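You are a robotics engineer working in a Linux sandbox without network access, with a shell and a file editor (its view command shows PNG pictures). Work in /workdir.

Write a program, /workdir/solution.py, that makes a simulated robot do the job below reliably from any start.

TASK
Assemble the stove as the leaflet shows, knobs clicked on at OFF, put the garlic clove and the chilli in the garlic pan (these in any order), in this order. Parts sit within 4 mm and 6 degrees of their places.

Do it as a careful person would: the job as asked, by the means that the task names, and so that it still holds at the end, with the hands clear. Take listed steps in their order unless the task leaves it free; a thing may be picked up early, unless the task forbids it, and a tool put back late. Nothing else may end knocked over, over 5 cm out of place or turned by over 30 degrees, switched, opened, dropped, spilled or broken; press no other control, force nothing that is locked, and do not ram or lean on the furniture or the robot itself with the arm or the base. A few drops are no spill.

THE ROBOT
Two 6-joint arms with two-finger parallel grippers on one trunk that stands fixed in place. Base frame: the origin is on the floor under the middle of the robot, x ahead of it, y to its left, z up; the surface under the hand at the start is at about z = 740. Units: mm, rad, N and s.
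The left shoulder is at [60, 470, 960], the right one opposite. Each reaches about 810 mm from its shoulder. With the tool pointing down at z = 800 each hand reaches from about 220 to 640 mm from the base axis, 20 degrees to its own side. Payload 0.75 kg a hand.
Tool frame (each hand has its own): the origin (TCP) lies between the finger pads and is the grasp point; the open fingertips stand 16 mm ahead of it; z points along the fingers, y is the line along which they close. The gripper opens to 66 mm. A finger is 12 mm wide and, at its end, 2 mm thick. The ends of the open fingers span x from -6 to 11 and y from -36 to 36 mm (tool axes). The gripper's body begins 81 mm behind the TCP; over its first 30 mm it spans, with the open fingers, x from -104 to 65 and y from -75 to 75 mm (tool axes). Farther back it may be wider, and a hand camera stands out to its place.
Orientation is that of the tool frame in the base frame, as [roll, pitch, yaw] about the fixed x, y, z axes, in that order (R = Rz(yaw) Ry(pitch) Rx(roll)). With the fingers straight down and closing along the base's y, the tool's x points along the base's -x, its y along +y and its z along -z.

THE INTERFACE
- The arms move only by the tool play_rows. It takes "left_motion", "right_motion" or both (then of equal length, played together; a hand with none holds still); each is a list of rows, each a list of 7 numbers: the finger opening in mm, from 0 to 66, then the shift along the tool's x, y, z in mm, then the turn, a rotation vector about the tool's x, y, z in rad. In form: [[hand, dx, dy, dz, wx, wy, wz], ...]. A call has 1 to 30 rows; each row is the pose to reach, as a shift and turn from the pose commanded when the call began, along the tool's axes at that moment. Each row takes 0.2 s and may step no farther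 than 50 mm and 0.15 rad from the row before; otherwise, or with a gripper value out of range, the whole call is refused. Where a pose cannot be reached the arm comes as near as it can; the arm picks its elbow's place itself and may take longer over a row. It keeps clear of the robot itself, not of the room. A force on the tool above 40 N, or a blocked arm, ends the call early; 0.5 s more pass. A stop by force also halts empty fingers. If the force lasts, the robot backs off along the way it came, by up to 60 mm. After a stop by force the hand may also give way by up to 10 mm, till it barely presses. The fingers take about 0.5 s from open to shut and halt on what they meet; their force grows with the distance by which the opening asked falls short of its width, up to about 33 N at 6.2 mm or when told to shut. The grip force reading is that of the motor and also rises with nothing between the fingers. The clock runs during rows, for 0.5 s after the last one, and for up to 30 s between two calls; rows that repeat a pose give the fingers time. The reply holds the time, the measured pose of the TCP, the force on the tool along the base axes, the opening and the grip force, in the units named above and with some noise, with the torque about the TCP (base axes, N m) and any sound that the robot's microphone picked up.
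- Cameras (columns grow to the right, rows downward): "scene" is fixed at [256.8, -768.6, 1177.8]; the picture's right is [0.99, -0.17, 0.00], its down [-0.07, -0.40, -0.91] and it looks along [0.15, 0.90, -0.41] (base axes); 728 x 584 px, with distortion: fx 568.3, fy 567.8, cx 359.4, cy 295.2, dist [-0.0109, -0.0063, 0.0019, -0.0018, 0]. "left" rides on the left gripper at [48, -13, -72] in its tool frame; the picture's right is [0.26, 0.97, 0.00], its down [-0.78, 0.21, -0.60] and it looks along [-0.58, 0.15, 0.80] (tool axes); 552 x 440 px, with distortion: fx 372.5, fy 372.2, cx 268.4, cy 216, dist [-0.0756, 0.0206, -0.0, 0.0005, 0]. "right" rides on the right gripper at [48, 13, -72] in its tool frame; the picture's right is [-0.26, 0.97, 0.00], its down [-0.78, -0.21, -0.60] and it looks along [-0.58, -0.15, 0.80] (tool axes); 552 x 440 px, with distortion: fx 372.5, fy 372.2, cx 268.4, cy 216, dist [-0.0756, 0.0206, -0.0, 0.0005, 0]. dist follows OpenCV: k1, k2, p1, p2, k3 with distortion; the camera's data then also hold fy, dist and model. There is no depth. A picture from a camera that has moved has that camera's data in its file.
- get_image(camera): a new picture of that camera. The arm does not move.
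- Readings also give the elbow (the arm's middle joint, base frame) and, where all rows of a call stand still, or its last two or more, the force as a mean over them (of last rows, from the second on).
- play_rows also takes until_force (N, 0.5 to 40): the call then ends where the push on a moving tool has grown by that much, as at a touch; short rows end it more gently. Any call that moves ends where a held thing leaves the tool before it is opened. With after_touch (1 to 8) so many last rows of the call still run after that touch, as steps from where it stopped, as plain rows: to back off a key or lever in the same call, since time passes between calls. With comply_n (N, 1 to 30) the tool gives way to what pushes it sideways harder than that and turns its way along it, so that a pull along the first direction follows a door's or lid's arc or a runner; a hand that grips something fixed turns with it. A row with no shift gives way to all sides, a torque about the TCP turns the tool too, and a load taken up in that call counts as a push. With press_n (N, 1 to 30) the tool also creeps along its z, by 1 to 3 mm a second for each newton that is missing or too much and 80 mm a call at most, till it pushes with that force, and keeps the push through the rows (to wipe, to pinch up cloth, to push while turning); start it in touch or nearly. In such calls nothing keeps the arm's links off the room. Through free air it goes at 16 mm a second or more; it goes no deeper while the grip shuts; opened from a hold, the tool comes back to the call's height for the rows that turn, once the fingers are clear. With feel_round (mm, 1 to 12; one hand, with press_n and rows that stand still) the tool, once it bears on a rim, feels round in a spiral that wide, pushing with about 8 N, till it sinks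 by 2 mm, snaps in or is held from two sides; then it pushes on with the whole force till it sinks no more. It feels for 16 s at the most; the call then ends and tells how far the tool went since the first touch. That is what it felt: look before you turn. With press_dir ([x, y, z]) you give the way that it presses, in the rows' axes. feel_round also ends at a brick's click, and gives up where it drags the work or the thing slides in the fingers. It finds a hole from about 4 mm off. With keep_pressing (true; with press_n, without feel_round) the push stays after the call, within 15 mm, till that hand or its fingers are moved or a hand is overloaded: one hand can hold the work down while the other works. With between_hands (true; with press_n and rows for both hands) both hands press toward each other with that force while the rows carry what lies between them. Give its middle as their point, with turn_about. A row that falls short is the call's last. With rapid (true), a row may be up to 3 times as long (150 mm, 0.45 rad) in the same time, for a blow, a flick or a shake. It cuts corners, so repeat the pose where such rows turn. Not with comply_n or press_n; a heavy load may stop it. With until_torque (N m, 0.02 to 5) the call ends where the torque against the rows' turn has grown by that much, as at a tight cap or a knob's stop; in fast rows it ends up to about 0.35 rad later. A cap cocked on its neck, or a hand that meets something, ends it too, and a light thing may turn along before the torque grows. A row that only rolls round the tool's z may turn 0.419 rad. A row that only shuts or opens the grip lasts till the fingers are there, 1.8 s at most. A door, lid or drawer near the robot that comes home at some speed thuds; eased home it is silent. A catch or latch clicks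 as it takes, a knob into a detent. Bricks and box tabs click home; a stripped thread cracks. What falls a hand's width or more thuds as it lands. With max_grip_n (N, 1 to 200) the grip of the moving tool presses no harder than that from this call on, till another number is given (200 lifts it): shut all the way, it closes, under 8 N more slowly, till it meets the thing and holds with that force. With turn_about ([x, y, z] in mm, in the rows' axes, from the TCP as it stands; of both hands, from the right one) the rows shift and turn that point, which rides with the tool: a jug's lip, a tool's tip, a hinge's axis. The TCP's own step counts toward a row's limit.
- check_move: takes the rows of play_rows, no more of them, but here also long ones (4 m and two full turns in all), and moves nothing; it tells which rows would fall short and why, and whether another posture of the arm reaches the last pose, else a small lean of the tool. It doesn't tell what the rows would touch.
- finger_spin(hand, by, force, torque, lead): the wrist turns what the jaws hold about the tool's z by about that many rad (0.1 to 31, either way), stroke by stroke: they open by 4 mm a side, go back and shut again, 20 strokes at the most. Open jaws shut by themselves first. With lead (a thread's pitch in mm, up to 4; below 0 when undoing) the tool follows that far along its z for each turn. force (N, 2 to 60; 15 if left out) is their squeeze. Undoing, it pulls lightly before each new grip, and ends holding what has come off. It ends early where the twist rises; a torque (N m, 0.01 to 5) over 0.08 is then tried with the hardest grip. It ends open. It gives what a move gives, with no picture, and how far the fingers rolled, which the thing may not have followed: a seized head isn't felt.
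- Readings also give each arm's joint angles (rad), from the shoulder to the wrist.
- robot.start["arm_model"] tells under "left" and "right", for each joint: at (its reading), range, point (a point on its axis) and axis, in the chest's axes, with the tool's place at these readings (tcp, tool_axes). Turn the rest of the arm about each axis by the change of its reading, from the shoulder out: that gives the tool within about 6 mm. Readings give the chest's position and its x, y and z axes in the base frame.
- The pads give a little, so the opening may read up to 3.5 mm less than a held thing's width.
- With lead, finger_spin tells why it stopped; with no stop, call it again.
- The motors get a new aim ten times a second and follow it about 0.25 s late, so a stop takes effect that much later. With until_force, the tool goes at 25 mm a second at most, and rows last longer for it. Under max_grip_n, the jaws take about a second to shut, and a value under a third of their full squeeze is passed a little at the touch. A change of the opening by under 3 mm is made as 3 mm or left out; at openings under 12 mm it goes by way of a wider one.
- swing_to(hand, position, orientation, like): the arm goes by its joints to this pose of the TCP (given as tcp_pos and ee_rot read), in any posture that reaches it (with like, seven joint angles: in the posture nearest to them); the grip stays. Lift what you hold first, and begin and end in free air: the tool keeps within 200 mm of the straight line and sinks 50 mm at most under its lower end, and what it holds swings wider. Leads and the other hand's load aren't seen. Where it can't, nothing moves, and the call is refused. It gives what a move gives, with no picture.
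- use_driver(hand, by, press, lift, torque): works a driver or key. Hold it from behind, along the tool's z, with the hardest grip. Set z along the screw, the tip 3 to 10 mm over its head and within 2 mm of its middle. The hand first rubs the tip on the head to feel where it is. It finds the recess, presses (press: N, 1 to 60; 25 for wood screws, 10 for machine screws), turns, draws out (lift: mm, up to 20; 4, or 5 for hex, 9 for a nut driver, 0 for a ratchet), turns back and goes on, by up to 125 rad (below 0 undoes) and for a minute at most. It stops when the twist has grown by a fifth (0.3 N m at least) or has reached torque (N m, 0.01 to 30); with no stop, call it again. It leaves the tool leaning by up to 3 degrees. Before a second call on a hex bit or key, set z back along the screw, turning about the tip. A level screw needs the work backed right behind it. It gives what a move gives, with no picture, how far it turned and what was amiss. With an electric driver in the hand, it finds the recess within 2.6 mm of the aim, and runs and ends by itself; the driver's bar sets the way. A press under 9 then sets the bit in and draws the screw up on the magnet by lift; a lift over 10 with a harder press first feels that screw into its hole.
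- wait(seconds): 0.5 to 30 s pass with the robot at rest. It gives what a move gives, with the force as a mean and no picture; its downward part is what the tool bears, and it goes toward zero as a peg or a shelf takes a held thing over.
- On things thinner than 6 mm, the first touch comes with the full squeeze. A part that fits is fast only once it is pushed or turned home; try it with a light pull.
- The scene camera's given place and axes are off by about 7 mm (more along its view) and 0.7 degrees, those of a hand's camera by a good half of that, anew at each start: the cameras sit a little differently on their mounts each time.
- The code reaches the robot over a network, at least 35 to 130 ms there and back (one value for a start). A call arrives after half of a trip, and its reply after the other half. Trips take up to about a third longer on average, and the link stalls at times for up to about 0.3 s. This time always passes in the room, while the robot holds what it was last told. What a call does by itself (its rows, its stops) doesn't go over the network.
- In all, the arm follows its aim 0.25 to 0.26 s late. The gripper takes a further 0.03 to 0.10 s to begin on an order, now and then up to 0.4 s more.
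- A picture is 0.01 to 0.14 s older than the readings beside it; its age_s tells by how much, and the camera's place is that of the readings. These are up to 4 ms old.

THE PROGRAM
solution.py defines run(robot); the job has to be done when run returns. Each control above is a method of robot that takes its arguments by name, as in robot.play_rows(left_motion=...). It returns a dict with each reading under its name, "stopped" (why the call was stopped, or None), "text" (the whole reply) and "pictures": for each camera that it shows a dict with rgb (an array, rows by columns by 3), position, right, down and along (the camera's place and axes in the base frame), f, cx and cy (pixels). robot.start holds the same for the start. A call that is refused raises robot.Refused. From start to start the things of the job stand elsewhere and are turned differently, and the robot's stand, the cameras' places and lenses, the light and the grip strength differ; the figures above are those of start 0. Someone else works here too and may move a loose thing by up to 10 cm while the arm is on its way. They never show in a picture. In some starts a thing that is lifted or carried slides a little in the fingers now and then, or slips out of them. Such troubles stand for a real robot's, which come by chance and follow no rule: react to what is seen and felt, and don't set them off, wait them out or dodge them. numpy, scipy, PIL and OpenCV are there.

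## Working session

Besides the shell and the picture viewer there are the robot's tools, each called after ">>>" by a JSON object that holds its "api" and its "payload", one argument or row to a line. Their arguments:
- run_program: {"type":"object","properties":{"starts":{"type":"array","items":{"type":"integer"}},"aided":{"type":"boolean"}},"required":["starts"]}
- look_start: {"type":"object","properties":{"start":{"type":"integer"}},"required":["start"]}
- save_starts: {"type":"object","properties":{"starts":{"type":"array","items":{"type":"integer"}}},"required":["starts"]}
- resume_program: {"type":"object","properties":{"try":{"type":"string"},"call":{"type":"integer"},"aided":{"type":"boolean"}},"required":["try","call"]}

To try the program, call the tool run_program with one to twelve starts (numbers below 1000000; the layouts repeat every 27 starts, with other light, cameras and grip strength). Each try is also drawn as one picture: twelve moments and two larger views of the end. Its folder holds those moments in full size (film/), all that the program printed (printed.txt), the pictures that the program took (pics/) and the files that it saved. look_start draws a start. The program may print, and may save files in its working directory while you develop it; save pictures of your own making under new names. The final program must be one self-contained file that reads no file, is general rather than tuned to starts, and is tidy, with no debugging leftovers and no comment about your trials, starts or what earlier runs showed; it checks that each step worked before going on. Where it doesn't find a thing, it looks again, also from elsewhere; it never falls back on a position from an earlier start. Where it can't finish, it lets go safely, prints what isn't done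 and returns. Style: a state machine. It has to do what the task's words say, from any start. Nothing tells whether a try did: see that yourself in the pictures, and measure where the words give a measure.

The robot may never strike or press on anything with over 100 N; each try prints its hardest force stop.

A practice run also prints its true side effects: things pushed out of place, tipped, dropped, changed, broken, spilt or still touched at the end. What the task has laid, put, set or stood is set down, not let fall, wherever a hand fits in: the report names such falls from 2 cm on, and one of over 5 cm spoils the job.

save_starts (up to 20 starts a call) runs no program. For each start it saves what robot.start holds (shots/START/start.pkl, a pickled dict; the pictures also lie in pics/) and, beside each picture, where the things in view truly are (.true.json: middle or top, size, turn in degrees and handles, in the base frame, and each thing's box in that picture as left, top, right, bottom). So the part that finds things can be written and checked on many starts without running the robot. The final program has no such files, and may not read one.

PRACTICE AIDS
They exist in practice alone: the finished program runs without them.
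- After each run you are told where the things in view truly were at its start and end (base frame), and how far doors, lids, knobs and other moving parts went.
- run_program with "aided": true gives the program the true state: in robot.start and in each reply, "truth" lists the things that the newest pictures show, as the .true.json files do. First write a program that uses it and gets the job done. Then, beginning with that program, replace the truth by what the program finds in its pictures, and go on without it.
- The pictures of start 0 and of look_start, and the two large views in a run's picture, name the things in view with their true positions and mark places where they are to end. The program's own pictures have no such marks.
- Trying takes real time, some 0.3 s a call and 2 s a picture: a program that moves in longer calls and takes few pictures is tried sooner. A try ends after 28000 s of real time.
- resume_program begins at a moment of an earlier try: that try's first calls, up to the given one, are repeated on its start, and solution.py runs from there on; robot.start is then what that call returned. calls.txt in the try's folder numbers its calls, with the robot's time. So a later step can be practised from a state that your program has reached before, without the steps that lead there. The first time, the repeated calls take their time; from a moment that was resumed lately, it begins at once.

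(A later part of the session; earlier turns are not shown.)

```bash
cd /workdir && head -c 29000 src/i_job.py
```

```text
# ---------------------------------------------------------------- the job

class State(enum.Enum):
    (CALIBRATE, SURVEY, PLAN, SEEK, APPROACH, GRASP, CARRY, SET_DOWN, CLICK, RELEASE, CHECK, CENTRE, RECOVER, REVIEW,
     FINISH) = range(15)


class Stopped(Exception):
    """A move in free air was cut short."""


SURVEY_SPOTS = {"right": [(-110, -370), (-110, -520), (30, -530), (30, -380), (170, -380), (170, -530)],
                "left": [(0, 380), (200, 380), (280, 0), (280, -170)]}
TRAY_KINDS = (BOWL, LARGE_HEAD, SMALL_HEAD, LARGE_CAP, SMALL_CAP, KNOB, SPOON, GARLIC, CHILLI)
HUNTING_GROUND = box_points(np.arange(-160, 330, 160), np.arange(-720, 600, 160), [TABLE_Z])
SURE, LIKELY = 0.7, 0.6
HOVER, DROOP = 24.0, 35.0
MOST_TRIES, MOST_STOPS = 10, 20


class Job:
    """The state machine: each state is a method that returns the next state."""

    def __init__(self, robot):
        self.robot = robot
        self.arms = [Arm(robot, "left"), Arm(robot, "right")]
        self.scene = Scene()
        self.steps = leaflet()
        self.arm = self.step = self.move = self.held = self.source = None
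        self.surveys = self.stops = self.setbacks = 0

    def run(self):
        state = State.CALIBRATE
        while state:
            try:
                state = getattr(self, state.name.lower())()
            except (Stopped, self.robot.Refused):
                state = State.RECOVER if state not in (State.CALIBRATE, State.FINISH) else None
        undone = [step.name for step in self.steps if not step.done]
        print("Not done: " + "; ".join(undone) if undone else "All done.")

    # ---- moving and looking

    def park(self):
        arm = self.arm
        if arm:
            home = arm.calibration.foot @ upright(330, -arm.mirror * 430, 950) @ DOWN
            self.travel(arm, home)
            self.arm = None

    def travel(self, arm, goal):
        """Brings the arm to the goal, the other one being out of the way."""
        if self.arm is not arm:
            self.park()
            self.arm = arm
        arm.synchronise()
        arm.drift = np.eye(4)
        load = self.load() if self.held is not None else None
        if not arm.follow(route(arm, self.scene, goal, load, 22 + 12 * self.setbacks)):
            raise Stopped

    def load(self):
        self.step.thing.pose = self.arm.pose @ self.held
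        return self.step.thing

    def look(self, corrected=True):
        """A view from the working arm, whose own pose may be corrected by the stove where that shows."""
        arm = self.arm
        view = arm.view(arm.picture(), arm.joints)
        if self.held is not None:
            self.load()
        near = np.linalg.norm(LETTERING.points - view.pose[:3, 3], axis=1) < 190
        match = self.bare(view).locate(STOVE + LETTERING[near], (0.8, 0.8, 0.6, 0.003, 0.003, 0.003), (6, 4, 2.5, 2))
        if corrected and match.visible.sum() > 25 and match.found > 0.75:
            arm.drift = match.pose @ inverse(view.pose) @ arm.drift
            view.pose = match.pose
        return view

    def bare(self, view):
        """The view without the things that lie on the stove or above it."""
        return view.without(hull for thing in self.scene.things if thing.pose[2, 3] > TRAY_Z + 25
                            for hull in thing.hulls())

    def relocate(self):
        """Looks whether the stove has been shifted; if so the frame follows it, and True is given."""
        views = [self.look_at((x, y, TOP_Z), 260, swing, self.arms[:1], False)
                 for x, y, swing in ((-80, -160, 0.0), (-80, 170, 0.0), (80, -170, 0.6), (80, 170, 0.6))]
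        match = fit([self.bare(view) for view in views if view], STOVE, np.eye(4), (8, 8, 1e-3, 1e-5, 1e-5, 0.03),
                    (30, 18, 10, 5, 2.5))
        if match.found < 0.65 or np.abs(apply(match.pose, OUTLINE.points) - OUTLINE.points).max() < 1.5:
            return False
        back = inverse(match.pose)
        for arm in self.arms:
            arm.calibration.start_from(back @ arm.calibration.origin)
        self.scene.to_base = self.scene.to_base @ match.pose
        for thing in self.scene.things:
            if thing.pose[2, 3] < TRAY_Z + 25 or thing is self.step.thing:
                thing.pose = back @ thing.pose
        return True

    def look_at(self, target, distance, swing=0.0, arms=None, corrected=True):
        """A view of the target from whichever arm can take it, or None."""
        for arm in arms or sorted(self.arms, key=lambda arm: np.linalg.norm(arm.shoulder - target)):
            pose = viewpoint(arm, self.scene, np.array(target, float), distance, swing)
            if pose is not None:
                arm.opening = OPEN
                self.travel(arm, pose)
                return self.look(corrected)
        return None

    def note_things(self, view, kinds, centre, radius):
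        """Adds to the scene what the view shows of these kinds, standing on the table or on the stove."""
        for kind in kinds:
            for level in kind.levels:
                for thing in kind.candidates(view, (centre[0], centre[1], level), radius):
                    if thing.merit > LIKELY and abs(self.scene.floor(thing.pose[:3, 3]) - level) < 15:
                        self.scene.add(thing)

    def missing(self):
        """The kinds of which fewer things are known than the job needs."""
        kinds = [step.kind for step in self.steps]
        known = [thing.kind.name for thing in self.scene.things if thing.headed]
        return [kind for kind in dict.fromkeys(kinds) if known.count(kind.name) < kinds.count(kind)]

    def guesses(self, view, centre, radius):
        """What in the view may be the step's thing, in any of its guises; the best first."""
        things = [thing for guise in self.step.kind.guises for thing in guise.candidates(view, centre, radius)]
        return sorted((thing for thing in things if thing.merit > 0.55 and self.scene.admits(thing)),
                      key=Thing.rank, reverse=True)

    def examine(self, guess):
        """The thing that close looks from three sides show where it was guessed to be, or None."""
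        centre = np.r_[guess.middle()[:2], guess.bottom()]
        views = [self.look_at(guess.middle(), 190 + guess.kind.radius / 2, swing) for swing in (0.0, 1.1, -1.1)]
        views, things = list(filter(None, views)), []
        for view in views:
            guesses = self.guesses(view, centre, 25) + [guess]
            for guise in self.step.kind.guises:
                things += [guise.confirm(each.pose, view, views)
                           for each in [each for each in guesses if each.kind is guise][:2]]
        return max((thing for thing in things if thing.merit > SURE and thing.headed and self.scene.admits(thing)),
                   key=Thing.rank, default=None)

    def verdict(self):
        """Marks the step as done if its thing sits right; otherwise gives the state that comes next for it."""
        step, offset = self.step, (self.step.thing.pose - self.step.places[0].pose)[:3, 3]
        step.done = step.misfit(step.thing) < 1 and step.places[0].clicks == step.clicked
        near = step.kind in (BOWL, PAN) and 2 < np.hypot(*offset[:2]) < 17 and offset[2] < 15
        step.nudges += near and not step.done
        return State.CENTRE if near and not step.done and step.nudges % 3 else State.PLAN

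    def track(self, view, thing, tilt=0.01):
        """The thing as this view shows it near its known pose, or None."""
        kind, tilt = thing.kind, max(tilt, thing.kind.sway / 3)
        spread = (2.5, 2.5, 1.5, tilt, tilt, min(0.1, 3 / kind.radius) if kind.period else 1e-4)
        sights = [kind.near(view, thing.pose, thing.pose, spread, 40)]
        if (sights[0].merit < 0.85 or not sights[0].headed) and lean(thing.pose) < 0.15:
            sights += kind.candidates(view, thing.pose[:3, 3], 25)
        best = max(sights, key=Thing.rank)
        return best if best.merit > LIKELY and best.headed else None

    def inspect(self, step):
        """Measures where the step's thing lies, from two sides unless it is plainly right; tells whether it showed."""
        thing, kind, views = step.thing, step.kind, []
        tilt = 0.01 if kind.period else 0.04
        for swing in (0.0, 0.9, -0.9, 1.8):
            view = self.look_at(thing.pose[:3, 3], 190 + kind.radius / 2, swing, self.arms)
            sight = view and self.track(view, thing, tilt)
            if sight:
                views = [view] + views * bool(np.linalg.norm((sight.pose - thing.pose)[:3, 3]) < 8)
                thing.pose = kind.refine(views, sight.pose, (2, 2, 2, tilt, tilt, 0.03)).pose if views[1:] else sight.pose
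                if len(views) == 2 or step.misfit(thing) < 0.7:
                    break
        return bool(views)

    # ---- handling

    def sight_load(self):
        """Measures how the thing lies in the fingers, if it shows there."""
        view, kind, tool = self.look(), self.step.thing.kind, self.arm.pose
        pose, spread = tool @ self.held, (2.5, 1, 2, 0.012, 0.05, 0.015)
        if kind.hang:
            spread = (2, 1.5, 2.5, 0.04, 0.06, 0.04)
            pose = max((kind.near(view, tool, tool @ self.move.drooping(self.held, droop), spread, 10)
                        for droop in np.arange(0, kind.hang - slope_of(self.move.grasp) + 0.5, 0.07)), key=Thing.rank).pose
        sight = kind.near(view, tool, pose, spread)
        if sight.merit > (LIKELY if kind.hang else SURE):
            self.held = inverse(tool) @ sight.pose

    def holding(self):
        return self.arm.opening == 0 and self.arm.width > max(0.8, self.step.thing.kind.width - 8)

    def resting(self):
        """The held thing's pose in the tool frame once its place bears it; one that hangs is levelled by that."""
        return self.move.drooping(self.held, 0.0) if self.step.kind.hang else self.held

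    def over_goal(self, height):
        """The tool's pose that far over its last one; a hanging thing is kept with its heel over the heel's place."""
        move, heel, offset = self.move, self.step.kind.heel, np.array([0.0, 0.0, height])
        if heel:
            heel = move.across * heel[0] + [0, 0, heel[1]]
            droop = max(0.0, min(height / np.linalg.norm(move.pivot - heel), move.droop(self.held)))
            offset[:2] = (move.goal[:3, :3] @ (apply(rocked(heel, move.across, droop), move.pivot) - move.pivot))[:2]
        return moved(move.goal, offset) @ inverse(self.resting())

    def height(self):
        return (self.arm.pose @ self.resting())[2, 3] - self.move.goal[2, 3]

    def bring(self, height, tolerance=None):
        """Moves the held thing to this height over its goal; gives the height at which it then is."""
        arm, tool = self.arm, self.over_goal(height)
        if not (arm.settle(tool, tolerance, self.held[:3, 3]) if tolerance else arm.move(tool, 5.0, free=False)):
            raise Stopped
        return self.height()

    def push(self, force, **options):
        """Presses straight down with the force; gives the height over the goal that the thing comes to."""
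        arm = self.arm
        down = arm.pose[:3, :3].T @ [0, 0, -1]
        arm.play([arm.command] * 10, press_n=force, press_dir=down.tolist(), max_grip_n=200, **options)
        height = self.height()
        arm.synchronise()
        return height

    def let_go(self, opening, overlap=0.0):
        """Opens the fingers and draws them clear; they go on opening while one of them lies under the thing."""
        arm = self.arm
        arm.synchronise()
        arm.grip(opening)
        self.held, start = None, arm.pose
        for back in np.arange(3, overlap + 1, 3):
            arm.opening = opening + 2 * back
            arm.move(start @ shift(z=-back), free=False)
        if not arm.move(start @ shift(z=-BACK), 9.0):
            raise Stopped

    def try_again(self):
        """Carries the held thing to its goal anew or, if that keeps failing, back to where it was taken."""
        self.setbacks += 1
        if self.setbacks == 3:
            self.move.place, self.move.goal = Place(self.source, tolerance=np.inf), self.source
        return State.CARRY if self.setbacks < 6 else State.FINISH

    # ---- the states

    def calibrate(self):
        """Finds the stove and fits both arms' errors to pictures of it."""
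        left, right = self.arms
        shots = {arm: [(self.robot.start["pictures"][arm.side], arm.joints)] for arm in self.arms}
        for arm in self.arms:
            arm.synchronise()
        right.move(shift(330, -330, 1000) @ DOWN)
        for count, (x, y) in enumerate(itertools.product((400, 300, 520), (150, 330))):
            left.move(aimed(left, np.array([x, y, TOP_Z]), 320, 0.4, -0.2))
            shots[left].append((left.picture(), left.joints))
            stove = find_stove([left.view(*shot) for shot in shots[left]]) if count else None
            if stove is not None:
                break
        else:
            return State.FINISH
        origin, self.scene.to_base = inverse(stove), stove
        for arm in self.arms:
            arm.calibration.start_from(origin)
            for (x, y), distance, swing, pitch in CALIBRATION_VIEWS[arm.side]:
                pose = viewpoint(arm, self.scene, np.array([x, y, TOP_Z]), distance, swing, pitch)
                if pose is not None:
                    self.travel(arm, pose)
                    shots[arm].append((arm.picture(), arm.joints))
            if calibrate(arm, shots[arm]) < 4:
                return State.FINISH
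            origin = arm.calibration.foot
        return State.SURVEY

    def survey(self):
        """Looks over the table round the stove for the things that are missing, each time from other places."""
        swing, scale = (0.0, 0.5, -0.5, 0.9)[self.surveys % 4], 1 + 0.12 * (self.surveys % 3)
        self.surveys += 1
        wanted = self.missing()
        for arm in self.arms[::-1]:
            kinds = [kind for kind in wanted if (kind in TRAY_KINDS) == (arm.side == "right") or self.surveys > 2]
            for x, y in SURVEY_SPOTS[arm.side] if kinds else ():
                view = self.look_at((x * scale, y * scale, TRAY_Z), 280 * scale, swing, [arm])
                if view:
                    self.note_things(view, kinds, (x * scale, y * scale), 190)
        return State.SURVEY if self.missing() and self.surveys < 3 else State.PLAN

    def plan(self):
        """Chooses the thing, the arm and the grasp for the first step that isn't done."""
        step = self.step = next((step for step in self.steps if not step.done), None)
        if step is None or not step.reviewed:
            return State.REVIEW
        step.tries += 1
        if step.tries > MOST_TRIES:
            return State.FINISH
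        wanted = sum(other.kind is step.kind and not other.done for other in self.steps)
        free = [thing for thing in self.scene.things if thing.kind is step.kind and thing.step is None]
        choice = [step.thing] if step.thing else sorted(free, key=Thing.rank)[-wanted:]
        if not choice:
            return State.SURVEY
        moves = {thing: plan(self.arms, self.scene, step, thing) for thing in choice if thing.headed}
        step.thing = min(choice, key=lambda thing: moves[thing].cost if moves.get(thing) else np.inf)
        step.thing.step, self.move = step, moves.get(step.thing)
        return State.APPROACH if self.move else State.SEEK

    def seek(self):
        """Looks for the step's thing, whichever way it lies: round its last place first, then farther and farther."""
        step, lost = self.step, self.step.thing
        self.scene.things.remove(lost)
        last, refuted = lost.middle(), []
        grid = sorted(HUNTING_GROUND, key=lambda spot: np.linalg.norm((spot - last)[:2]))
        for count, spot in enumerate([last] * 3 + grid[:14] + [last] * 2):
            view = self.look_at((spot[0], spot[1], self.scene.floor(spot)), 260 + step.kind.radius / 2,
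                                (0, 1.1, -1.1, 0.5, -0.5)[(count + step.tries - 1) % 5])
            levels = {*step.kind.levels, step.places[0].pose[2, 3]} if view else ()
            guesses = [guess for level in levels for guess in self.guesses(view, (spot[0], spot[1], level), 130)]
            for guess in sorted(guesses, key=Thing.rank, reverse=True)[:3]:
                if all(np.linalg.norm(guess.middle() - other.middle()) > 25 for other in refuted):
                    refuted.append(guess)
                    thing = self.examine(guess)
                    if thing:
                        step.thing, thing.step = thing, step
                        self.scene.things.append(thing)
                        step.confirmed = np.linalg.norm(thing.middle() - last) < 4
                        return self.verdict()
        return State.FINISH

    def approach(self):
        """Brings the open fingers before the thing and looks whether it is still there."""
        step, arm, thing = self.step, self.move.arm, self.step.thing
        step.picks.append((arm, thing.pose @ self.move.grasp))
        arm.opening = thing.kind.gape
        self.travel(arm, thing.pose @ self.move.grasp @ shift(z=-BACK))
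        sight = self.track(self.look(), thing) or step.confirmed and thing
        step.confirmed = False
        if not sight:
            return State.SEEK
        change = apply(sight.pose, thing.kind.corners) - apply(thing.pose, thing.kind.corners)
        thing.pose = sight.pose
        return State.GRASP if np.linalg.norm(change, axis=1).max() < 14 else State.PLAN

    def grasp(self):
        arm, thing, place = self.arm, self.step.thing, self.move.place
        tool = thing.pose @ self.move.grasp
        if not (arm.settle(tool @ shift(z=-24), 1.5) and arm.move(tool, 6.0, free=False)):
            raise Stopped
        if np.linalg.norm(arm.pose[:3, 3] - tool[:3, 3]) > 1.2:
            arm.move(tool, 6.0, free=False)
        before = arm.pose
        arm.grip(0, thing.kind.force)
        if not self.holding() or arm.width > thing.kind.width + 6:
            self.let_go(thing.kind.gape)
            return State.PLAN
        self.held = inverse(before if thing.kind.hang else arm.pose) @ thing.pose
        self.held[1, 3] = inverse(self.move.grasp)[1, 3]
        self.source, self.setbacks, arm.heard = thing.pose, 0, ""
        if abs(thing.pose[2, 3] - TRAY_Z) < 3 and lean(thing.pose) < 0.05:
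            self.scene.vacated.append(thing.pose[:3, 3])
        on_spindle = place.clicks and np.linalg.norm(thing.pose[:3, 3] - place.pose[:3, 3]) < 6
        return State.CLICK if on_spindle else State.CARRY

    def carry(self):
        arm = self.arm
        if not arm.move(moved(arm.pose, (0, 0, 20)), 5.0):
            raise Stopped
        if self.step.kind.hang:
            self.held = self.move.drooping(self.held, self.step.kind.hang - slope_of(self.move.grasp))
        self.travel(arm, self.over_goal(self.move.place.entry + HOVER + DROOP * bool(self.step.kind.hang)))
        self.sight_load()
        return State.SET_DOWN if self.holding() else State.RECOVER

    def set_down(self):
        """Lines the thing up over its place and lowers it till it is borne."""
        place = self.move.place
        for height in np.arange(self.height() - 18, place.entry + 15, -18):
            self.bring(height, 2.5)
        self.bring(place.entry + 7, 1.5)
        if place.exact:
            self.sight_load()
        self.bring(place.entry + 4, 0.7 if place.exact else 1.5)
        if place.gap is not None:
            self.bring(place.gap + 3)
            self.bring(place.gap)
            return State.RELEASE
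        for aim in np.r_[np.arange(place.entry - 2, 3, -6), 0, -3, -6, -9]:
            height = self.bring(aim)
            if height - aim > 2.2:
                break
        if place.entry and height > 3.5 and self.push(10, feel_round=4) > 3.5:
            return self.try_again()
        return State.CLICK if place.clicks else State.RELEASE

    def click(self):
        """Turns the knob to OFF if need be, and presses it till it is heard to snap on."""
        if abs(wrap(heading(self.load().pose) - heading(self.move.goal))) > 0.05:
            self.bring(self.height())
        for force in (25, 30, 30):
            self.push(force)
            self.step.clicked |= "snap" in self.arm.heard
            if self.step.clicked:
                break
        return State.RELEASE

    def release(self):
        thing, pose = self.step.thing, self.arm.pose @ self.resting()
        thing.pose = pose if thing.kind.waist else upright(*pose[:2, 3], self.move.goal[2, 3], heading(pose))
        self.let_go(thing.kind.gape, self.move.place.overlap)
        self.setbacks = 0
        if thing.kind.waist:
            return State.SEEK
        return State.CHECK if self.move.place in self.step.places else State.PLAN

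    def check(self):
        """Looks whether the thing sits in its place."""
        if not self.inspect(self.step):
            return State.SEEK
        return State.CHECK if self.step.misfit(self.step.thing) >= 1 and self.relocate() else self.verdict()

    def centre(self):
        """Draws a thing home with a fingertip: the pan by its floor, a drip bowl by the high side of its rim."""
        step, arm, goal = self.step, self.arms[0], self.step.places[0].pose
        step.tries += 1
        way = unit((goal - step.thing.pose)[:3, 3] * [1, 1, 0])
        spot, depth = (RIM_HEIGHT * UP - RIM_RADIUS * way, 1.5) if step.kind is BOWL else (PAN_FLOOR * UP, 2.5)
        start = apply(step.thing.pose @ turn(z=-heading(step.thing.pose)), spot)
        tool = min(pinches(start, start[2], ROUND, TILTS), key=lambda tool: abs(tool[:3, 0] @ way)
                   + effort(arm, self.scene, step.thing, step.thing.pose, tool))
        if step.tries > MOST_TRIES or not arm.reaches(tool):
            return State.FINISH
        arm.opening = 0.0
        self.travel(arm, moved(tool, BACK * UP))
        if not arm.settle(moved(tool, 6 * UP), 0.8):
            raise Stopped
        arm.move(moved(tool, -depth * UP), 3.0, free=False)
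        end = apply(arm.pose, TIPS_Z * UP) + goal[:3, 3] + spot - start
        aim = moved(tool, (goal[:3, 3] + spot - start - depth) * UP)
        for _ in range(4):
            lack = (end - apply(arm.pose, TIPS_Z * UP)) * [1, 1, 0]
            if lack @ way > 0.7:
                aim = moved(aim, lack)
                arm.move(aim, 2.0, free=False)
        arm.synchronise()
        arm.move(moved(arm.pose, BACK * UP), 9.0)
        step.thing.pose = goal.copy()
        return State.CHECK

    def recover(self):
        """After a stop: a thing still held is carried anew, a lost one is sought."""
        self.stops += 1
        if self.stops > MOST_STOPS:
            return State.FINISH
        if self.held is not None and self.holding():
            return self.try_again()
        lost = self.held is not None and self.load()
        self.setbacks = 0 if lost else min(self.setbacks + 1, 3)
        self.let_go(lost.kind.gape if lost else self.arm.opening)
        if not lost:
            self.relocate()
        return State.SEEK if lost else State.PLAN

    def review(self):
        """Looks again at the open parts that the coming step covers, or at last at all; a shifted one is done anew."""
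        coming, done = self.step, [step for step in self.steps if step.done]
        for step in done:
            if (not coming or coming.covers(step)) and not any(other.covers(step) for other in done):
                self.step, seen = step, self.inspect(step)
                if not seen or step.misfit(step.thing) > 1.25:
                    step.done, step.tries = False, step.tries + 1
                    return State.CHECK if step.tries <= MOST_TRIES else State.FINISH
        if coming:
            coming.reviewed = True
        return State.PLAN if coming else State.FINISH

    def finish(self):
        """Lowers a thing still held till it touches, lets go and takes the hand away."""
        if self.held is not None:
            drop = TABLE_Z - self.load().pose[2, 3]
            self.arm.move(moved(self.arm.pose, (0, 0, drop)), 5.0, free=False, until_force=8)
            self.let_go(self.step.thing.kind.gape)
        self.park()
        return None


def run(robot):
    Job(robot).run()
```

```bash
cd /workdir && cat dev/trace.py dev/log.py dev/dropper.py dev/part.py dev/bowls.py; cat tools/proto.py tools/t62.py tools/rl.py tools/ev.py; cat build.sh
```

```text
def P(T, ref=None):
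    p = T[:3, 3] - (ref[:3, 3] if ref is not None else 0); t = np.degrees(T[:2, 2])
    return "(%.1f %.1f %.1f|%.1f %.1f %.0f)" % (*p, *t, np.degrees(wrap(heading(T) - (heading(ref) if ref is not None else 0))))
STOVE_T = []
def true_of(thing):
    out = []
    for t in ROBOT.truth or []:
        if t["name"] == "table stove body" and not STOVE_T: STOVE_T.append(upright(*t["centre"][:2], 0, np.radians(t["yaw"] + 90)))
    for t in ROBOT.truth or []:
        if STOVE_T and t["name"] == ("pan" if thing.kind is PAN else thing.kind.name):
            p = apply(inverse(STOVE_T[0]), t.get("centre", t.get("top"))); out.append((np.linalg.norm(p - thing.pose[:3, 3]), "T(%.0f %.0f %.0f|%s %.0f)" % (*p, t.get("tilt", ""), t["yaw"] - np.degrees(heading(STOVE_T[0])))))
    return min(out)[1] if out else ""
def wrapm(name, after):
    f = getattr(Job, name)
    def g(self, *a, **k):
        n = ROBOT.n + 1
        try: r = f(self, *a, **k)
        except (Stopped, ROBOT.Refused) as e: note("#%d" % ROBOT.n, name, "EXC", repr(e)[:200]); raise
        after(self, n, r, *a); return r
    setattr(Job, name, g)
def snap(self, tag, thing=None):
    LOG.append(dict(t="mark", n=ROBOT.n, tag=tag, kind=thing.kind.name if thing else None, pose=thing.pose.copy() if thing else None, held=self.held))
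SNAPS = {}
def _plan(self, n, r):
    m = self.move
    if r is State.APPROACH: note("#%d t=%.0f PLAN %s try %d %s cost %.1f tilt %.0f from %s to %s" % (ROBOT.n, ROBOT.clock, self.step.name, self.step.tries, m.arm.side, m.cost, np.degrees(lean(self.step.thing.pose @ m.grasp @ DOWN)), P(self.step.thing.pose), P(m.goal)))
    else: note("#%d PLAN ->" % ROBOT.n, r, self.step and self.step.name)
wrapm("plan", _plan)
wrapm("survey", lambda s, n, r: note("SURVEY", [k.name for k in s.missing()], "; ".join("%s %.2f%s %s" % (t.kind.name, t.merit, "" if t.headed else "?", P(t.pose)) for t in s.scene.things)))
wrapm("calibrate", lambda s, n, r: [note("CAL", a.side, a.calibration.errors[:6] * 1e3, a.calibration.errors[18:21], P(inverse(a.calibration.foot))) for a in s.arms])
def _look(s, n, v, *a):
    [e for e in LOG if e["t"] == "view"][-1].update(pose=v.pose); s._d = "d%s" % (s.arm.pose[:3, 3] - s.arm.calibration.tool(s.arm.joints)[:3, 3]); true_of(Thing(BOWL, np.eye(4)))
wrapm("look", _look)
_near = Kind.near
def near(self, view, frame, pose, spread, *a):
    r = _near(self, view, frame, pose, spread, *a); LOG.append(dict(t="near", n=view.n, kind=self.name, frame=frame, pose=pose, spread=spread, out=r.pose, merit=r.merit)); SNAPS["m"] = r.merit; return r
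Kind.near = near
def _track(s, n, r, view, thing, *a):
    note("   #%d track" % ROBOT.n, s._d, "%.2f%s %s was %s" % (r.merit, "" if r.headed else "?", P(r.pose), P(thing.pose, r.pose)) if r else "NONE %.2f " % SNAPS["m"] + P(thing.pose), true_of(thing)); snap(s, "track", r or thing)
wrapm("track", _track)
wrapm("sight_load", lambda s, n, r: (note("   #%d load" % ROBOT.n, s._d, "%.2f" % SNAPS["m"], "" if SNAPS["m"] > SURE else "UNSEEN", "slid", P(s.move.grasp @ s.held), "at", P(s.load().pose), true_of(s.step.thing), "w", s.arm.width), snap(s, "load", s.step.thing)))
wrapm("grasp", lambda s, n, r: note("   #%d grasp" % ROBOT.n, r.name, "w", s.arm.width, s.arm.reply[s.arm.side + "_grasp_force"], P(s.move.grasp @ s.held) if s.held is not None else "MISSED"))
wrapm("bring", lambda s, n, r, h, *a: note("     #%d bring %.0f:" % (ROBOT.n, h), P(s.arm.pose @ s.resting(), s.move.goal), s.arm.reply[s.arm.side + "_contact_force"]))
wrapm("push", lambda s, n, r, h, *a: note("     #%d push %.0f:" % (ROBOT.n, h), P(s.arm.pose @ s.resting(), s.move.goal), s.arm.reply[s.arm.side + "_contact_force"]))
wrapm("check", lambda s, n, r: note("   CHECK", "done" if s.step.done else "FAILED " + r.name, "%.2f" % s.step.misfit(s.step.thing)))
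for _n in ("seek", "recover", "review", "centre", "try_again"): wrapm(_n, lambda s, n, r, _n=_n: note("#%d" % n, _n.upper(), r.name, s.step and s.step.thing and P(s.step.thing.pose)))
for _n in ("travel",): wrapm(_n, lambda *a: None)
_follow = Arm.follow
def follow(self, poses, free=True, **k):
    r = _follow(self, poses, free, **k); miss = self.pose[:3, 3] - poses[-1][:3, 3]
    force = self.calibration.foot[:3, :3] @ self.reply[self.side + "_contact_force"]
    LOG.append(dict(t="follow", n=ROBOT.n, free=free, ok=r, miss=miss, force=force))
    if not r: note("  #%d blocked" % ROBOT.n, miss, force)
    return r
Arm.follow = follow
def main(robot):
    job = Job(robot); tweak(job); job.run()
def tweak(job): pass
def run(robot): dev(main, robot)
wrapm("relocate", lambda s, n, r: note("#%d RELOCATE" % n, r, P(inverse(s.arms[0].calibration.origin))))
wrapm("look", lambda s, n, r, *a: None)
GOALS = {"drip bowl": [(35, 130, 805), (35, -130, 805)], "large burner head": [(35, 130, 807)], "small burner head": [(35, -130, 807)], "large burner cap": [(35, 130, 827)], "small burner cap": [(35, -130, 827)],
         "pan support": [(35, 130, 827, 0, 90), (35, -130, 827, 0, 90)], "stove knob": [(-104, 130, 823, 0, 360), (-104, -130, 823, 0, 360)], "stirring spoon": [(0, 0, 816, 0, 360)], "pan": [(35, -130, 848, -35, 360)],
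         "garlic clove": [(35, -130, 856)], "chilli": [(35, -130, 856)]}
def judge():
    ROBOT.get_image(camera="scene"); last = {}
    for e in LOG:
        if e["t"] == "call":
            now = {}
            for t in e["o"].get("truth") or []: now.setdefault(t["name"], []).append(t)
            for name, ts in now.items():
                c = lambda t: np.array(t.get("centre", t.get("top")))
                old = sorted(last.get(name, []), key=lambda o: -min(np.linalg.norm(c(o) - c(t)) for t in ts))
                last[name] = (ts + old)[:max(len(ts), len(GOALS.get(name, [0])))]
    if not last: return
    b = last["table stove body"][0]; S = upright(*b["centre"][:2], 0, np.radians(b["yaw"] + 90)); bad = []; worst = 0
    for name, goals in GOALS.items():
        for g in goals:
            d, t = min(((apply(inverse(S), t.get("centre", t.get("top"))) - g[:3], t) for t in last.get(name, [])), key=lambda a: np.linalg.norm(a[0]), default=(np.ones(3) * 999, {}))
            yaw = wrap(t.get("yaw", 0) - b["yaw"] - g[3], g[4]) if len(g) > 3 else 0
            food = name in ("garlic clove", "chilli"); off = np.linalg.norm(d) if not food else max(np.hypot(*d[:2]) / 14, abs(d[2]) / 2); worst = max(worst, off * (not food))
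            if off > 4 or not food and np.hypot(yaw, t.get("tilt") or 0) > 6: bad.append("%s %s yaw %.0f tilt %s" % (name, d.round(), yaw, t.get("tilt")))
    note("JUDGE", "BAD " + "; ".join(bad) if bad else "OK", "worst %.1f" % worst, "stove", apply(inverse(STOVE_T[0]), b["centre"])[:2], "t=%.0f" % ROBOT.clock)
def main(robot):
    job = Job(robot); tweak(job); job.run(); judge()


# ================= development harness
import pickle, time, traceback
np.set_printoptions(precision=1, suppress=True, linewidth=200)
LOG = []; OUT = open("out.txt", "w")
def note(*a): print(*a, file=OUT, flush=True)
class Proxy:
    def __init__(s, robot): s.r = robot; s.start = robot.start; s.Refused = robot.Refused; s.n = 0; s.truth = robot.start.get("truth"); s.clock = 0
    def __getattr__(s, name):
        def call(**kw):
            s.n += 1
            o = getattr(s.r, name)(**kw); s.truth = o.get("truth") or s.truth; s.clock = o.get("clock", s.clock)
            LOG.append(dict(t="call", n=s.n, name=name, kw=kw, o={k: v for k, v in o.items() if k != "pictures"}))
            for p in o.get("pictures", {}).values(): p["n"] = s.n
            if o.get("stopped") or "press_n" in kw or "sound" in o.get("text", "") or "out of reach" in o.get("text", ""):
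                note("  #%d" % s.n, name, "STOP" if o.get("stopped") else "", [l[:230] for l in o["text"].split("\n") if "out of" in l or not l.startswith(("left", "right", "chest", "clock", "truth", "stops so"))])
            return o
        return call
_view = Arm.view
def _logged_view(self, picture, joints):
    v = _view(self, picture, joints); v.n = picture.get("n", 0)
    LOG.append(dict(t="view", n=v.n, side=self.side, pose=v.pose, mount=self.calibration.mount, width=self.width, joints=joints, foot=self.calibration.foot))
    return v
Arm.view = _logged_view
def dev(main, robot):
    global ROBOT
    ROBOT = Proxy(robot); t0 = time.process_time()
    try: main(ROBOT)
    except Exception: note(traceback.format_exc()); print("CRASH", traceback.format_exc()[-300:])
    finally: note("cpu", round(time.process_time() - t0)); pickle.dump(LOG, open("log.pkl", "wb"))
def tweak(job): job.steps = [job.steps[k] for k in (2, 3, 4, 5, 8, 9, 10, 12, 13, 0)]
def _missing(self):
    kinds = [step.kind for step in leaflet() if step.kind in TRAY_KINDS]
    known = [thing.kind for thing in self.scene.things if thing.headed]
    return [kind for kind in dict.fromkeys(kinds) if known.count(kind) < kinds.count(kind)]
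Job.missing = _missing
RNG = np.random.default_rng(int(time.time()))
def carry(self):
    arm, step = self.arm, self.step; up = moved(arm.pose, (0, 0, 100)); arm.move(up)
    for _ in range(30):
        a = RNG.choice([-1, 1]) * RNG.uniform(0.5, 1.4); pose = up @ turn(y=a) if RNG.random() < 0.5 else up @ turn(x=a)
        if arm.reaches(pose) and self.scene.room([pose], HAND_BODY) > 10: arm.move(pose); break
    arm.grip(OPEN); self.held = None; step.done = True; self.scene.things.remove(step.thing); arm.move(up); self.robot.wait(seconds=1.0); self.robot.get_image(camera="scene")
    ts = [(apply(inverse(STOVE_T[0]), t["centre"]), t) for t in ROBOT.truth if t["name"] == step.kind.name]
    others = [t.pose[:3, 3] for t in self.scene.things if t.kind is step.kind] + DROPPED.get(step.kind, [])
    p, t = max(ts, key=lambda a: min([np.linalg.norm((a[0] - o)[:2]) for o in others] + [99])); DROPPED.setdefault(step.kind, []).append(p)
    note("DROP", step.kind.name, "by %.0f" % np.degrees(a), p, "moved %.0f" % np.linalg.norm((p - up[:3, 3])[:2]), "tilt", t.get("tilt"))
    for where, distance, swing in ((up[:3, 3] * [1, 1, 0] + [0, 0, TRAY_Z], 280, 0), (p, 200, 0), (p, 200, 1.1), (p, 200, -1.1)):
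        if self.look_at(where, distance, swing): LOG.append(dict(t="fallen", n=ROBOT.n, kind=step.kind.name, p=p, truth=t, wide=distance > 250))
    return State.PLAN
Job.carry = carry; DROPPED = {}
def seek(self): self.step.done = True; return State.PLAN
Job.seek = seek
Job.review = lambda self: State.FINISH
MOST_TRIES = 4
def _missing(self):
    kinds = [step.kind for step in leaflet()]
    known = [thing.kind for thing in self.scene.things if thing.headed]
    return [kind for kind in dict.fromkeys(kinds) if known.count(kind) < kinds.count(kind)]
Job.missing = _missing
def tweak(job): job.steps = [job.steps[k] for k in STEPS]
STEPS = [7, 11, 12, 13]
def _missing(self):
    known = [thing.kind for thing in self.scene.things if thing.headed]
    return [BOWL] if known.count(BOWL) < 2 else []
Job.missing = _missing
def tweak(job): job.steps = job.steps[:2]
Job.review = lambda self: State.FINISH
from rl import *
import time
def disc(*levels): return np.concatenate([circle(r, z, 28) for r, z in levels])
def stance(kind, tilt, spin=0.0):
    pose = turn(x=tilt) @ turn(z=spin); pts = apply(pose, kind.corners); c = apply(pose, (0, 0, kind.height / 2))
    return shift(-c[0], -c[1], -pts[:, 2].min()) @ pose
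def variant(kind, stances, edges=None):
    v = copy.copy(kind)
    if isinstance(edges, Figure): v.corners = np.concatenate(edges.pieces)
    if edges: v.body = v.edges = edges; v.mark = None
    v.stances = [yaw @ stance(v, *s) for s in stances for yaw in headings(np.linspace(0, 2 * np.pi, 1 + round(30 * (1 if v.period else abs(np.sin(s[0])))), endpoint=False))]; v.slack = max(v.slack, 0.7); return v
def headfig(crown, spigot, bore):
    return Figure([disc((17, 0), (17, 17.5)), disc((17, 17.5), (crown, 26.2), (crown, 36.8)), disc((spigot, 36.8), (spigot, 42), (spigot - 1.4, 43.5))], ANY,
                  ring(bore + 0.5, 43.5, count=16), ring(spigot - 1.4, 43.5, count=20), ring(17, 0, up=-1, count=20), ring(bore + 1.9, 0, up=-1, count=16))
def capfig(r, recess): return Figure([disc((r, 0), (r, 8), (r - 3, 10.5))], WARM, ring(recess, 0, up=-1, count=36))
HT = [(t,) for t in (0, 0.4, 0.75, 1.05, 1.33, 1.7, 2.05, 2.4, 2.75, np.pi)]
V = {"large burner head": variant(LARGE_HEAD, HT, headfig(28, 21.3, 8.1)),
     "small burner head": variant(SMALL_HEAD, HT, headfig(22, 15.5, 6.6)),
     "large burner cap": variant(LARGE_CAP, [(t,) for t in (0, 0.6, 1.0, 2.1, 2.5, np.pi)], capfig(28.6, 22.8)),
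     "small burner cap": variant(SMALL_CAP, [(t,) for t in (0, 0.6, 1.0, 2.1, 2.5, np.pi)], capfig(23, 17)),
     "stove knob": variant(KNOB, [(0, 0), (0.7, 0), (0.7, np.pi / 2), (1.3, 0), (1.85, 0), (1.85, np.pi / 2), (2.25, 0), (np.pi, 0)], Figure([disc((19.5, 0), (17.7, 8)), box_points((-17.3, 17.3), (-5.5, 5.5), (8, 25))], DARK))}
def guesses(v, view, centre, radius):
    out = []
    for k, pose in enumerate(view.search(v.edges, centre, radius, v.stances, 1.6, 40, 0.5)):
        m = v.refine([view], pose, (2.5, 2.5, 2.5, 0.12, 0.12, 0.12)); out.append(Thing(v, m.pose, v.merit(view, m))); out[-1].k = k
    return sorted(out, key=Thing.rank, reverse=True)
def confirm(t, view, views):
    v = t.kind; ray = unit(t.pose[:3, 3] - view.pose[:3, 3])
    ms = [fit(views, v.edges, moved(t.pose, d * ray), (2, 2, 2, 0.05, 0.05, 0.05 if v.period else 1e-4), (4, 3)) for d in np.arange(-24, 25, 6)]
    m = max(ms, key=lambda m: m.found); m = v.refine(views, m.pose, (2, 2, 2, 0.1, 0.1, 0.1))
    each = [v.merit(w, v.refine([w], m.pose, (1, 1, 1, 0.02, 0.02, 0.02))) for w in views]
    t2 = Thing(v, m.pose, np.mean(each)); t2.k = t.k; t2.m1 = t.merit; return t2
def cases(names, want='', mt=-1):
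    for name in names:
        r = Run(name); es = [e for e in r.log if e['t'] == 'fallen' and not e.get('wide') and want in e['kind'] and (e['truth'].get('tilt') or 0) > mt]
        for key, g in itertools.groupby(es, lambda e: (e['kind'], tuple(e['p']))):
            g = list(g); yield name, g[0], [r.view(e['n']) for e in g]
def mid(t): return apply(t.pose, (0, 0, t.kind.height / 2))
if __name__ == '__main__':
    for name, e, views in cases(['20_2', '20_7', '20_13'], sys.argv[1], int(sys.argv[2])):
        if e['kind'] not in V: continue
        v = V[e['kind']]; t0 = time.time()
        gs = guesses(v, views[0], (e['p'][0] + 20, e['p'][1] - 10, TRAY_Z), 110); t1 = time.time()
        cs = sorted((confirm(t, views[0], views) for t in gs[:8]), key=Thing.rank, reverse=True)
        print(name, e['n'], e['kind'], e['truth']['tilt'], '%.1f %.1f s' % (t1 - t0, time.time() - t1), '|', '; '.join('%.2f(%.2f k%d) d%.0f t%.0f' % (t.merit, t.m1, t.k, np.linalg.norm(mid(t) - e['p']), np.degrees(lean(t.pose))) for t in cs[:5]))
from proto import *
def truefit(v, e, views):
    best = None
    for spin in ((0, np.pi / 4, np.pi / 2, 3 * np.pi / 4) if v.period else (0,)):
        for yaw in np.arange(0, 6.28, 0.3):
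            T = shift(*e['p']) @ turn(z=yaw) @ turn(x=np.radians(e['truth']['tilt'])) @ turn(z=spin) @ shift(z=-v.height / 2)
            m = fit(views, v.edges, T, (1.5, 1.5, 1.5, 0.08, 0.08, 0.1 if v.period else 1e-4), (6, 4, 2.5))
            if best is None or m.found > best.found: best = m
    return v.refine(views, best.pose, (2, 2, 2, 0.1, 0.1, 0.1))
def show(v, T, w, S=250):
    E = v.edges.seen_from(apply(inverse(T), w.pose[:3, 3])).at(T); px, n, seen, found = w.trace(E, 2.5); uv = w.project(E.points); good = (found > 0) & (np.linalg.norm(px - uv, axis=1) < 1.5)
    c = w.project(apply(T, (0, 0, v.height / 2))); k = 0.009 * np.linalg.norm(w.pose[:3, 3] - T[:3, 3]) * 30 / max(v.radius, 30); im = (255 * (w.rgb[..., ::-1] / 255) ** 0.75).astype(np.uint8)
    im = cv2.warpAffine(im, np.array([[k, 0, S / 2 - c[0] * k], [0, k, S / 2 - c[1] * k]]), (S, S), flags=cv2.INTER_CUBIC)
    for p, g in zip((uv[seen] - c) * k + S / 2, good[seen]): cv2.circle(im, tuple(p.round().astype(int).tolist()), 1, (0, 255, 0) if g else (255, 0, 255), -1)
    return label(im, w.n)
def save(ims, c=6):
    while len(ims) % c: ims.append(np.zeros_like(ims[0]))
    cv2.imwrite('/workdir/view/m.png', np.vstack([np.hstack(ims[i:i + c]) for i in range(0, len(ims), c)]))
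if __name__ == '__main__':
    ims = []; out = []
    for name, e, views in cases(['20_2', '20_7', '20_13'], sys.argv[1], int(sys.argv[2])):
        if e['kind'] not in V: continue
        v = V[e['kind']]; m = truefit(v, e, views); t = Thing(v, m.pose, v.merit(views[0], m)); out.append((name, e, m.pose))
        print(name, e['n'], e['kind'], e['truth']['tilt'], '%.2f t%.0f' % (t.merit, np.degrees(lean(t.pose))), mid(t) - e['p'], m.found)
        ims += [show(v, m.pose, w) for w in views]
    save(ims); pickle.dump(out, open('/workdir/view/truefits.pkl', 'wb'))
from core import *
import json
from lg import rdir
class Run:
    def __init__(s,name):
        s.dir=rdir(name); s.log=pickle.load(open(s.dir+'/log.pkl','rb')); s.start=int(s.dir.split('start')[1])
        s.calls={e['n']:e for e in s.log if e['t']=='call'}
        s.views={}
        for e in s.log:
            if e['t']=='view': s.views[(e['n'],e['side'])]=e
        from lay import truth
        s.t0=truth(s.start%27); b=s.t0['table stove body'][0]; s.S=upright(b[0],b[1],0,np.radians(b[3]+90))
    def pic(s,n,side):
        if n==0: f=f'{s.dir}/pics/000_{side}'
        else:
            fs=sorted((x for x in glob.glob(s.dir+'/pics/*.png') if not x.split('/')[-1].startswith('000_')),key=lambda x:int(x.split('/')[-1].split('_')[0])); ns=[k for k in sorted(s.calls) if s.calls[k]['name']=='get_image']
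            f=fs[ns.index(n)][:-4]; assert f.endswith(side)
        p=json.load(open(f+'.json')); p['rgb']=cv2.imread(f+'.png')[...,::-1].copy(); return p
    def view(s,n,side=None):
        side=side or s.calls[n]['kw']['camera']; e=s.views[(n,side)]; tool=e['pose']@inverse(e['mount'])
        v=View(s.pic(n,side),e['pose']).without(apply(tool,h) for h in finger_pair(FINGER_HULL,e['width'])); v.tool=tool; v.e=e; v.n=n; return v
    def truth(s,n=None):
        out=[]
        for t in s.calls[n]['o'].get('truth',[]):
            if 'centre' in t: out.append((t['name'],apply(inverse(s.S),t['centre']),np.radians(t.get('yaw',0))-heading(s.S),t))
        return out
def label(im,t):
    im=np.ascontiguousarray(im); cv2.putText(im,str(t),(4,14),0,0.5,(0,0,0),3); cv2.putText(im,str(t),(4,14),0,0.5,(255,255,0),1); return im
class Fake:
    def __init__(s,st): s.start=pickle.load(open(f'/workdir/shots/{st%27}/start.pkl','rb'))
def recal(r,side,verbose=False):
    a=Arm(Fake(r.start),side); ks=[k for k,s in sorted(r.views) if s==side and not r.views[(k,s)].get('tag')]
    if side=='left': ks=ks[:10]
    shots=[(r.pic(k,side),r.views[(k,side)]['joints']) for k in ks]
    a.calibration.origin=r.views[(ks[-1],side)]['foot']; a.calibration.adopt(a.calibration.errors); n=calibrate(a,shots); a.ks=ks; a.shots=shots
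    return a
def survey(name):
    import os
    r=Run(name); f=f'/workdir/view/cal_{name}.pkl'
    if not os.path.exists(f): pickle.dump({s:(lambda c:(c.origin,c.errors))(recal(r,s).calibration) for s in ('left','right')},open(f,'wb'))
    C=pickle.load(open(f,'rb')); out=[]
    for (n,side),e in sorted(r.views.items()):
        if e.get('tag'):
            a=Arm(Fake(r.start),side); a.calibration.origin=C[side][0]; a.calibration.adopt(C[side][1]); v=a.view(r.pic(n,side),e['joints']); v.n=n; v.side=side; out.append(v)
    return r,out
def tr(r):
    return [(k,apply(inverse(r.S),p[:3]),np.radians(p[3])-heading(r.S)) for k,l in r.t0.items() for p in l]
"""Non-routine events of a run: ev.py 18 [starts]"""
import sys,glob,re
n=int(sys.argv[1]); only=[int(a) for a in sys.argv[2:]]
for d in sorted(glob.glob(f'/workdir/runs/{n:03d}_start*'),key=lambda d:int(d.split('start')[1])):
    st=int(d.split('start')[1])
    if only and st not in only: continue
    print('==',st); last=''; shown=''
    for l in open(d+'/out.txt'):
        l=l.rstrip()
        m=re.search(r'PLAN (.*) try (\d+) (\w+) cost (\S+) tilt (\d+)',l)
        if m: last='[%s t%s %s %s]'%(m.group(1).replace('burner ','').replace('drip ','')[:26],m.group(2),m.group(3)[0],m.group(5)); continue
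        if re.search(r'STOP|LOST|SKIP|FAILED|SEEK|RECOVER|TRY_AG|MISSED|NONE|blocked|Trace|Error|out of|push 10|REVIEW|-> State|JUDGE|RELOC|CENTRE|UNSEEN|heard: th',l) and 'State.REVIEW' not in l and 'EXC' not in l:
            l=re.sub(r'the commanded pose is now the measured one|stopped |play_rows |State\.','',l).strip()
            print(' ',last if last!=shown else '   ',l[:150]); shown=last
#!/bin/bash
cd /workdir; cat src/*.py > solution.py
if [ -n "$1" ]; then cat dev/log.py >> solution.py; for f in "$@"; do cat dev/$f.py >> solution.py; done; fi
python3 -c "
import os,tempfile; src=open('solution.py').read(); os.chdir(tempfile.mkdtemp()); exec(compile(src,'solution.py','exec'))" && wc -l solution.py
```

```bash
cd /workdir && ls runs | tail -40; ls tools
```

```text
011_start0
011_start18
012_start0
012_start18
013_start0
014_start0
014_start18
015_start18
015_start34
015_start66
016_start0
016_start18
016_start4
017_start0
017_start18
017_start23
017_start4
018_start1
018_start10
018_start11
018_start2
018_start3
018_start5
018_start6
018_start7
018_start8
018_start9
019_start1
019_start3
019_start6
019_start8
020_start13
020_start2
020_start7
021_start28
021_start38
021_start41
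021_start43
021_start6
021_start8
ba.py
base.py
c2.py
calls.py
cam.py
circ.py
core.py
crops.py
e1.py
e2.py
e3.py
ed.py
ev.py
fingers.py
fit.py
idn.py
jm.py
jumps.py
kin.py
lagfit.py
lay.py
leaf.py
leaf2.py
lg.py
marks.py
mfit.py
mnt.py
mont.py
parts.py
plan1.py
prof.py
proto.py
reg.py
rl.py
stove_ba.py
t1.py
t10.py
t11.py
t12.py
t13.py
t14.py
t15.py
t16.py
t17.py
t18.py
t19.py
t2.py
t20.py
t21.py
t22.py
t23.py
t24.py
t3.py
t30.py
t31.py
t32.py
t33.py
t34.py
t35.py
t36.py
t37.py
t4.py
t40.py
t41.py
t42.py
t43.py
t44.py
t45.py
t5.py
t50.py
t51.py
t52.py
t6.py
t60.py
t61.py
t62.py
t63.py
t64.py
t65.py
t7.py
t8.py
t9.py
tp.py
```

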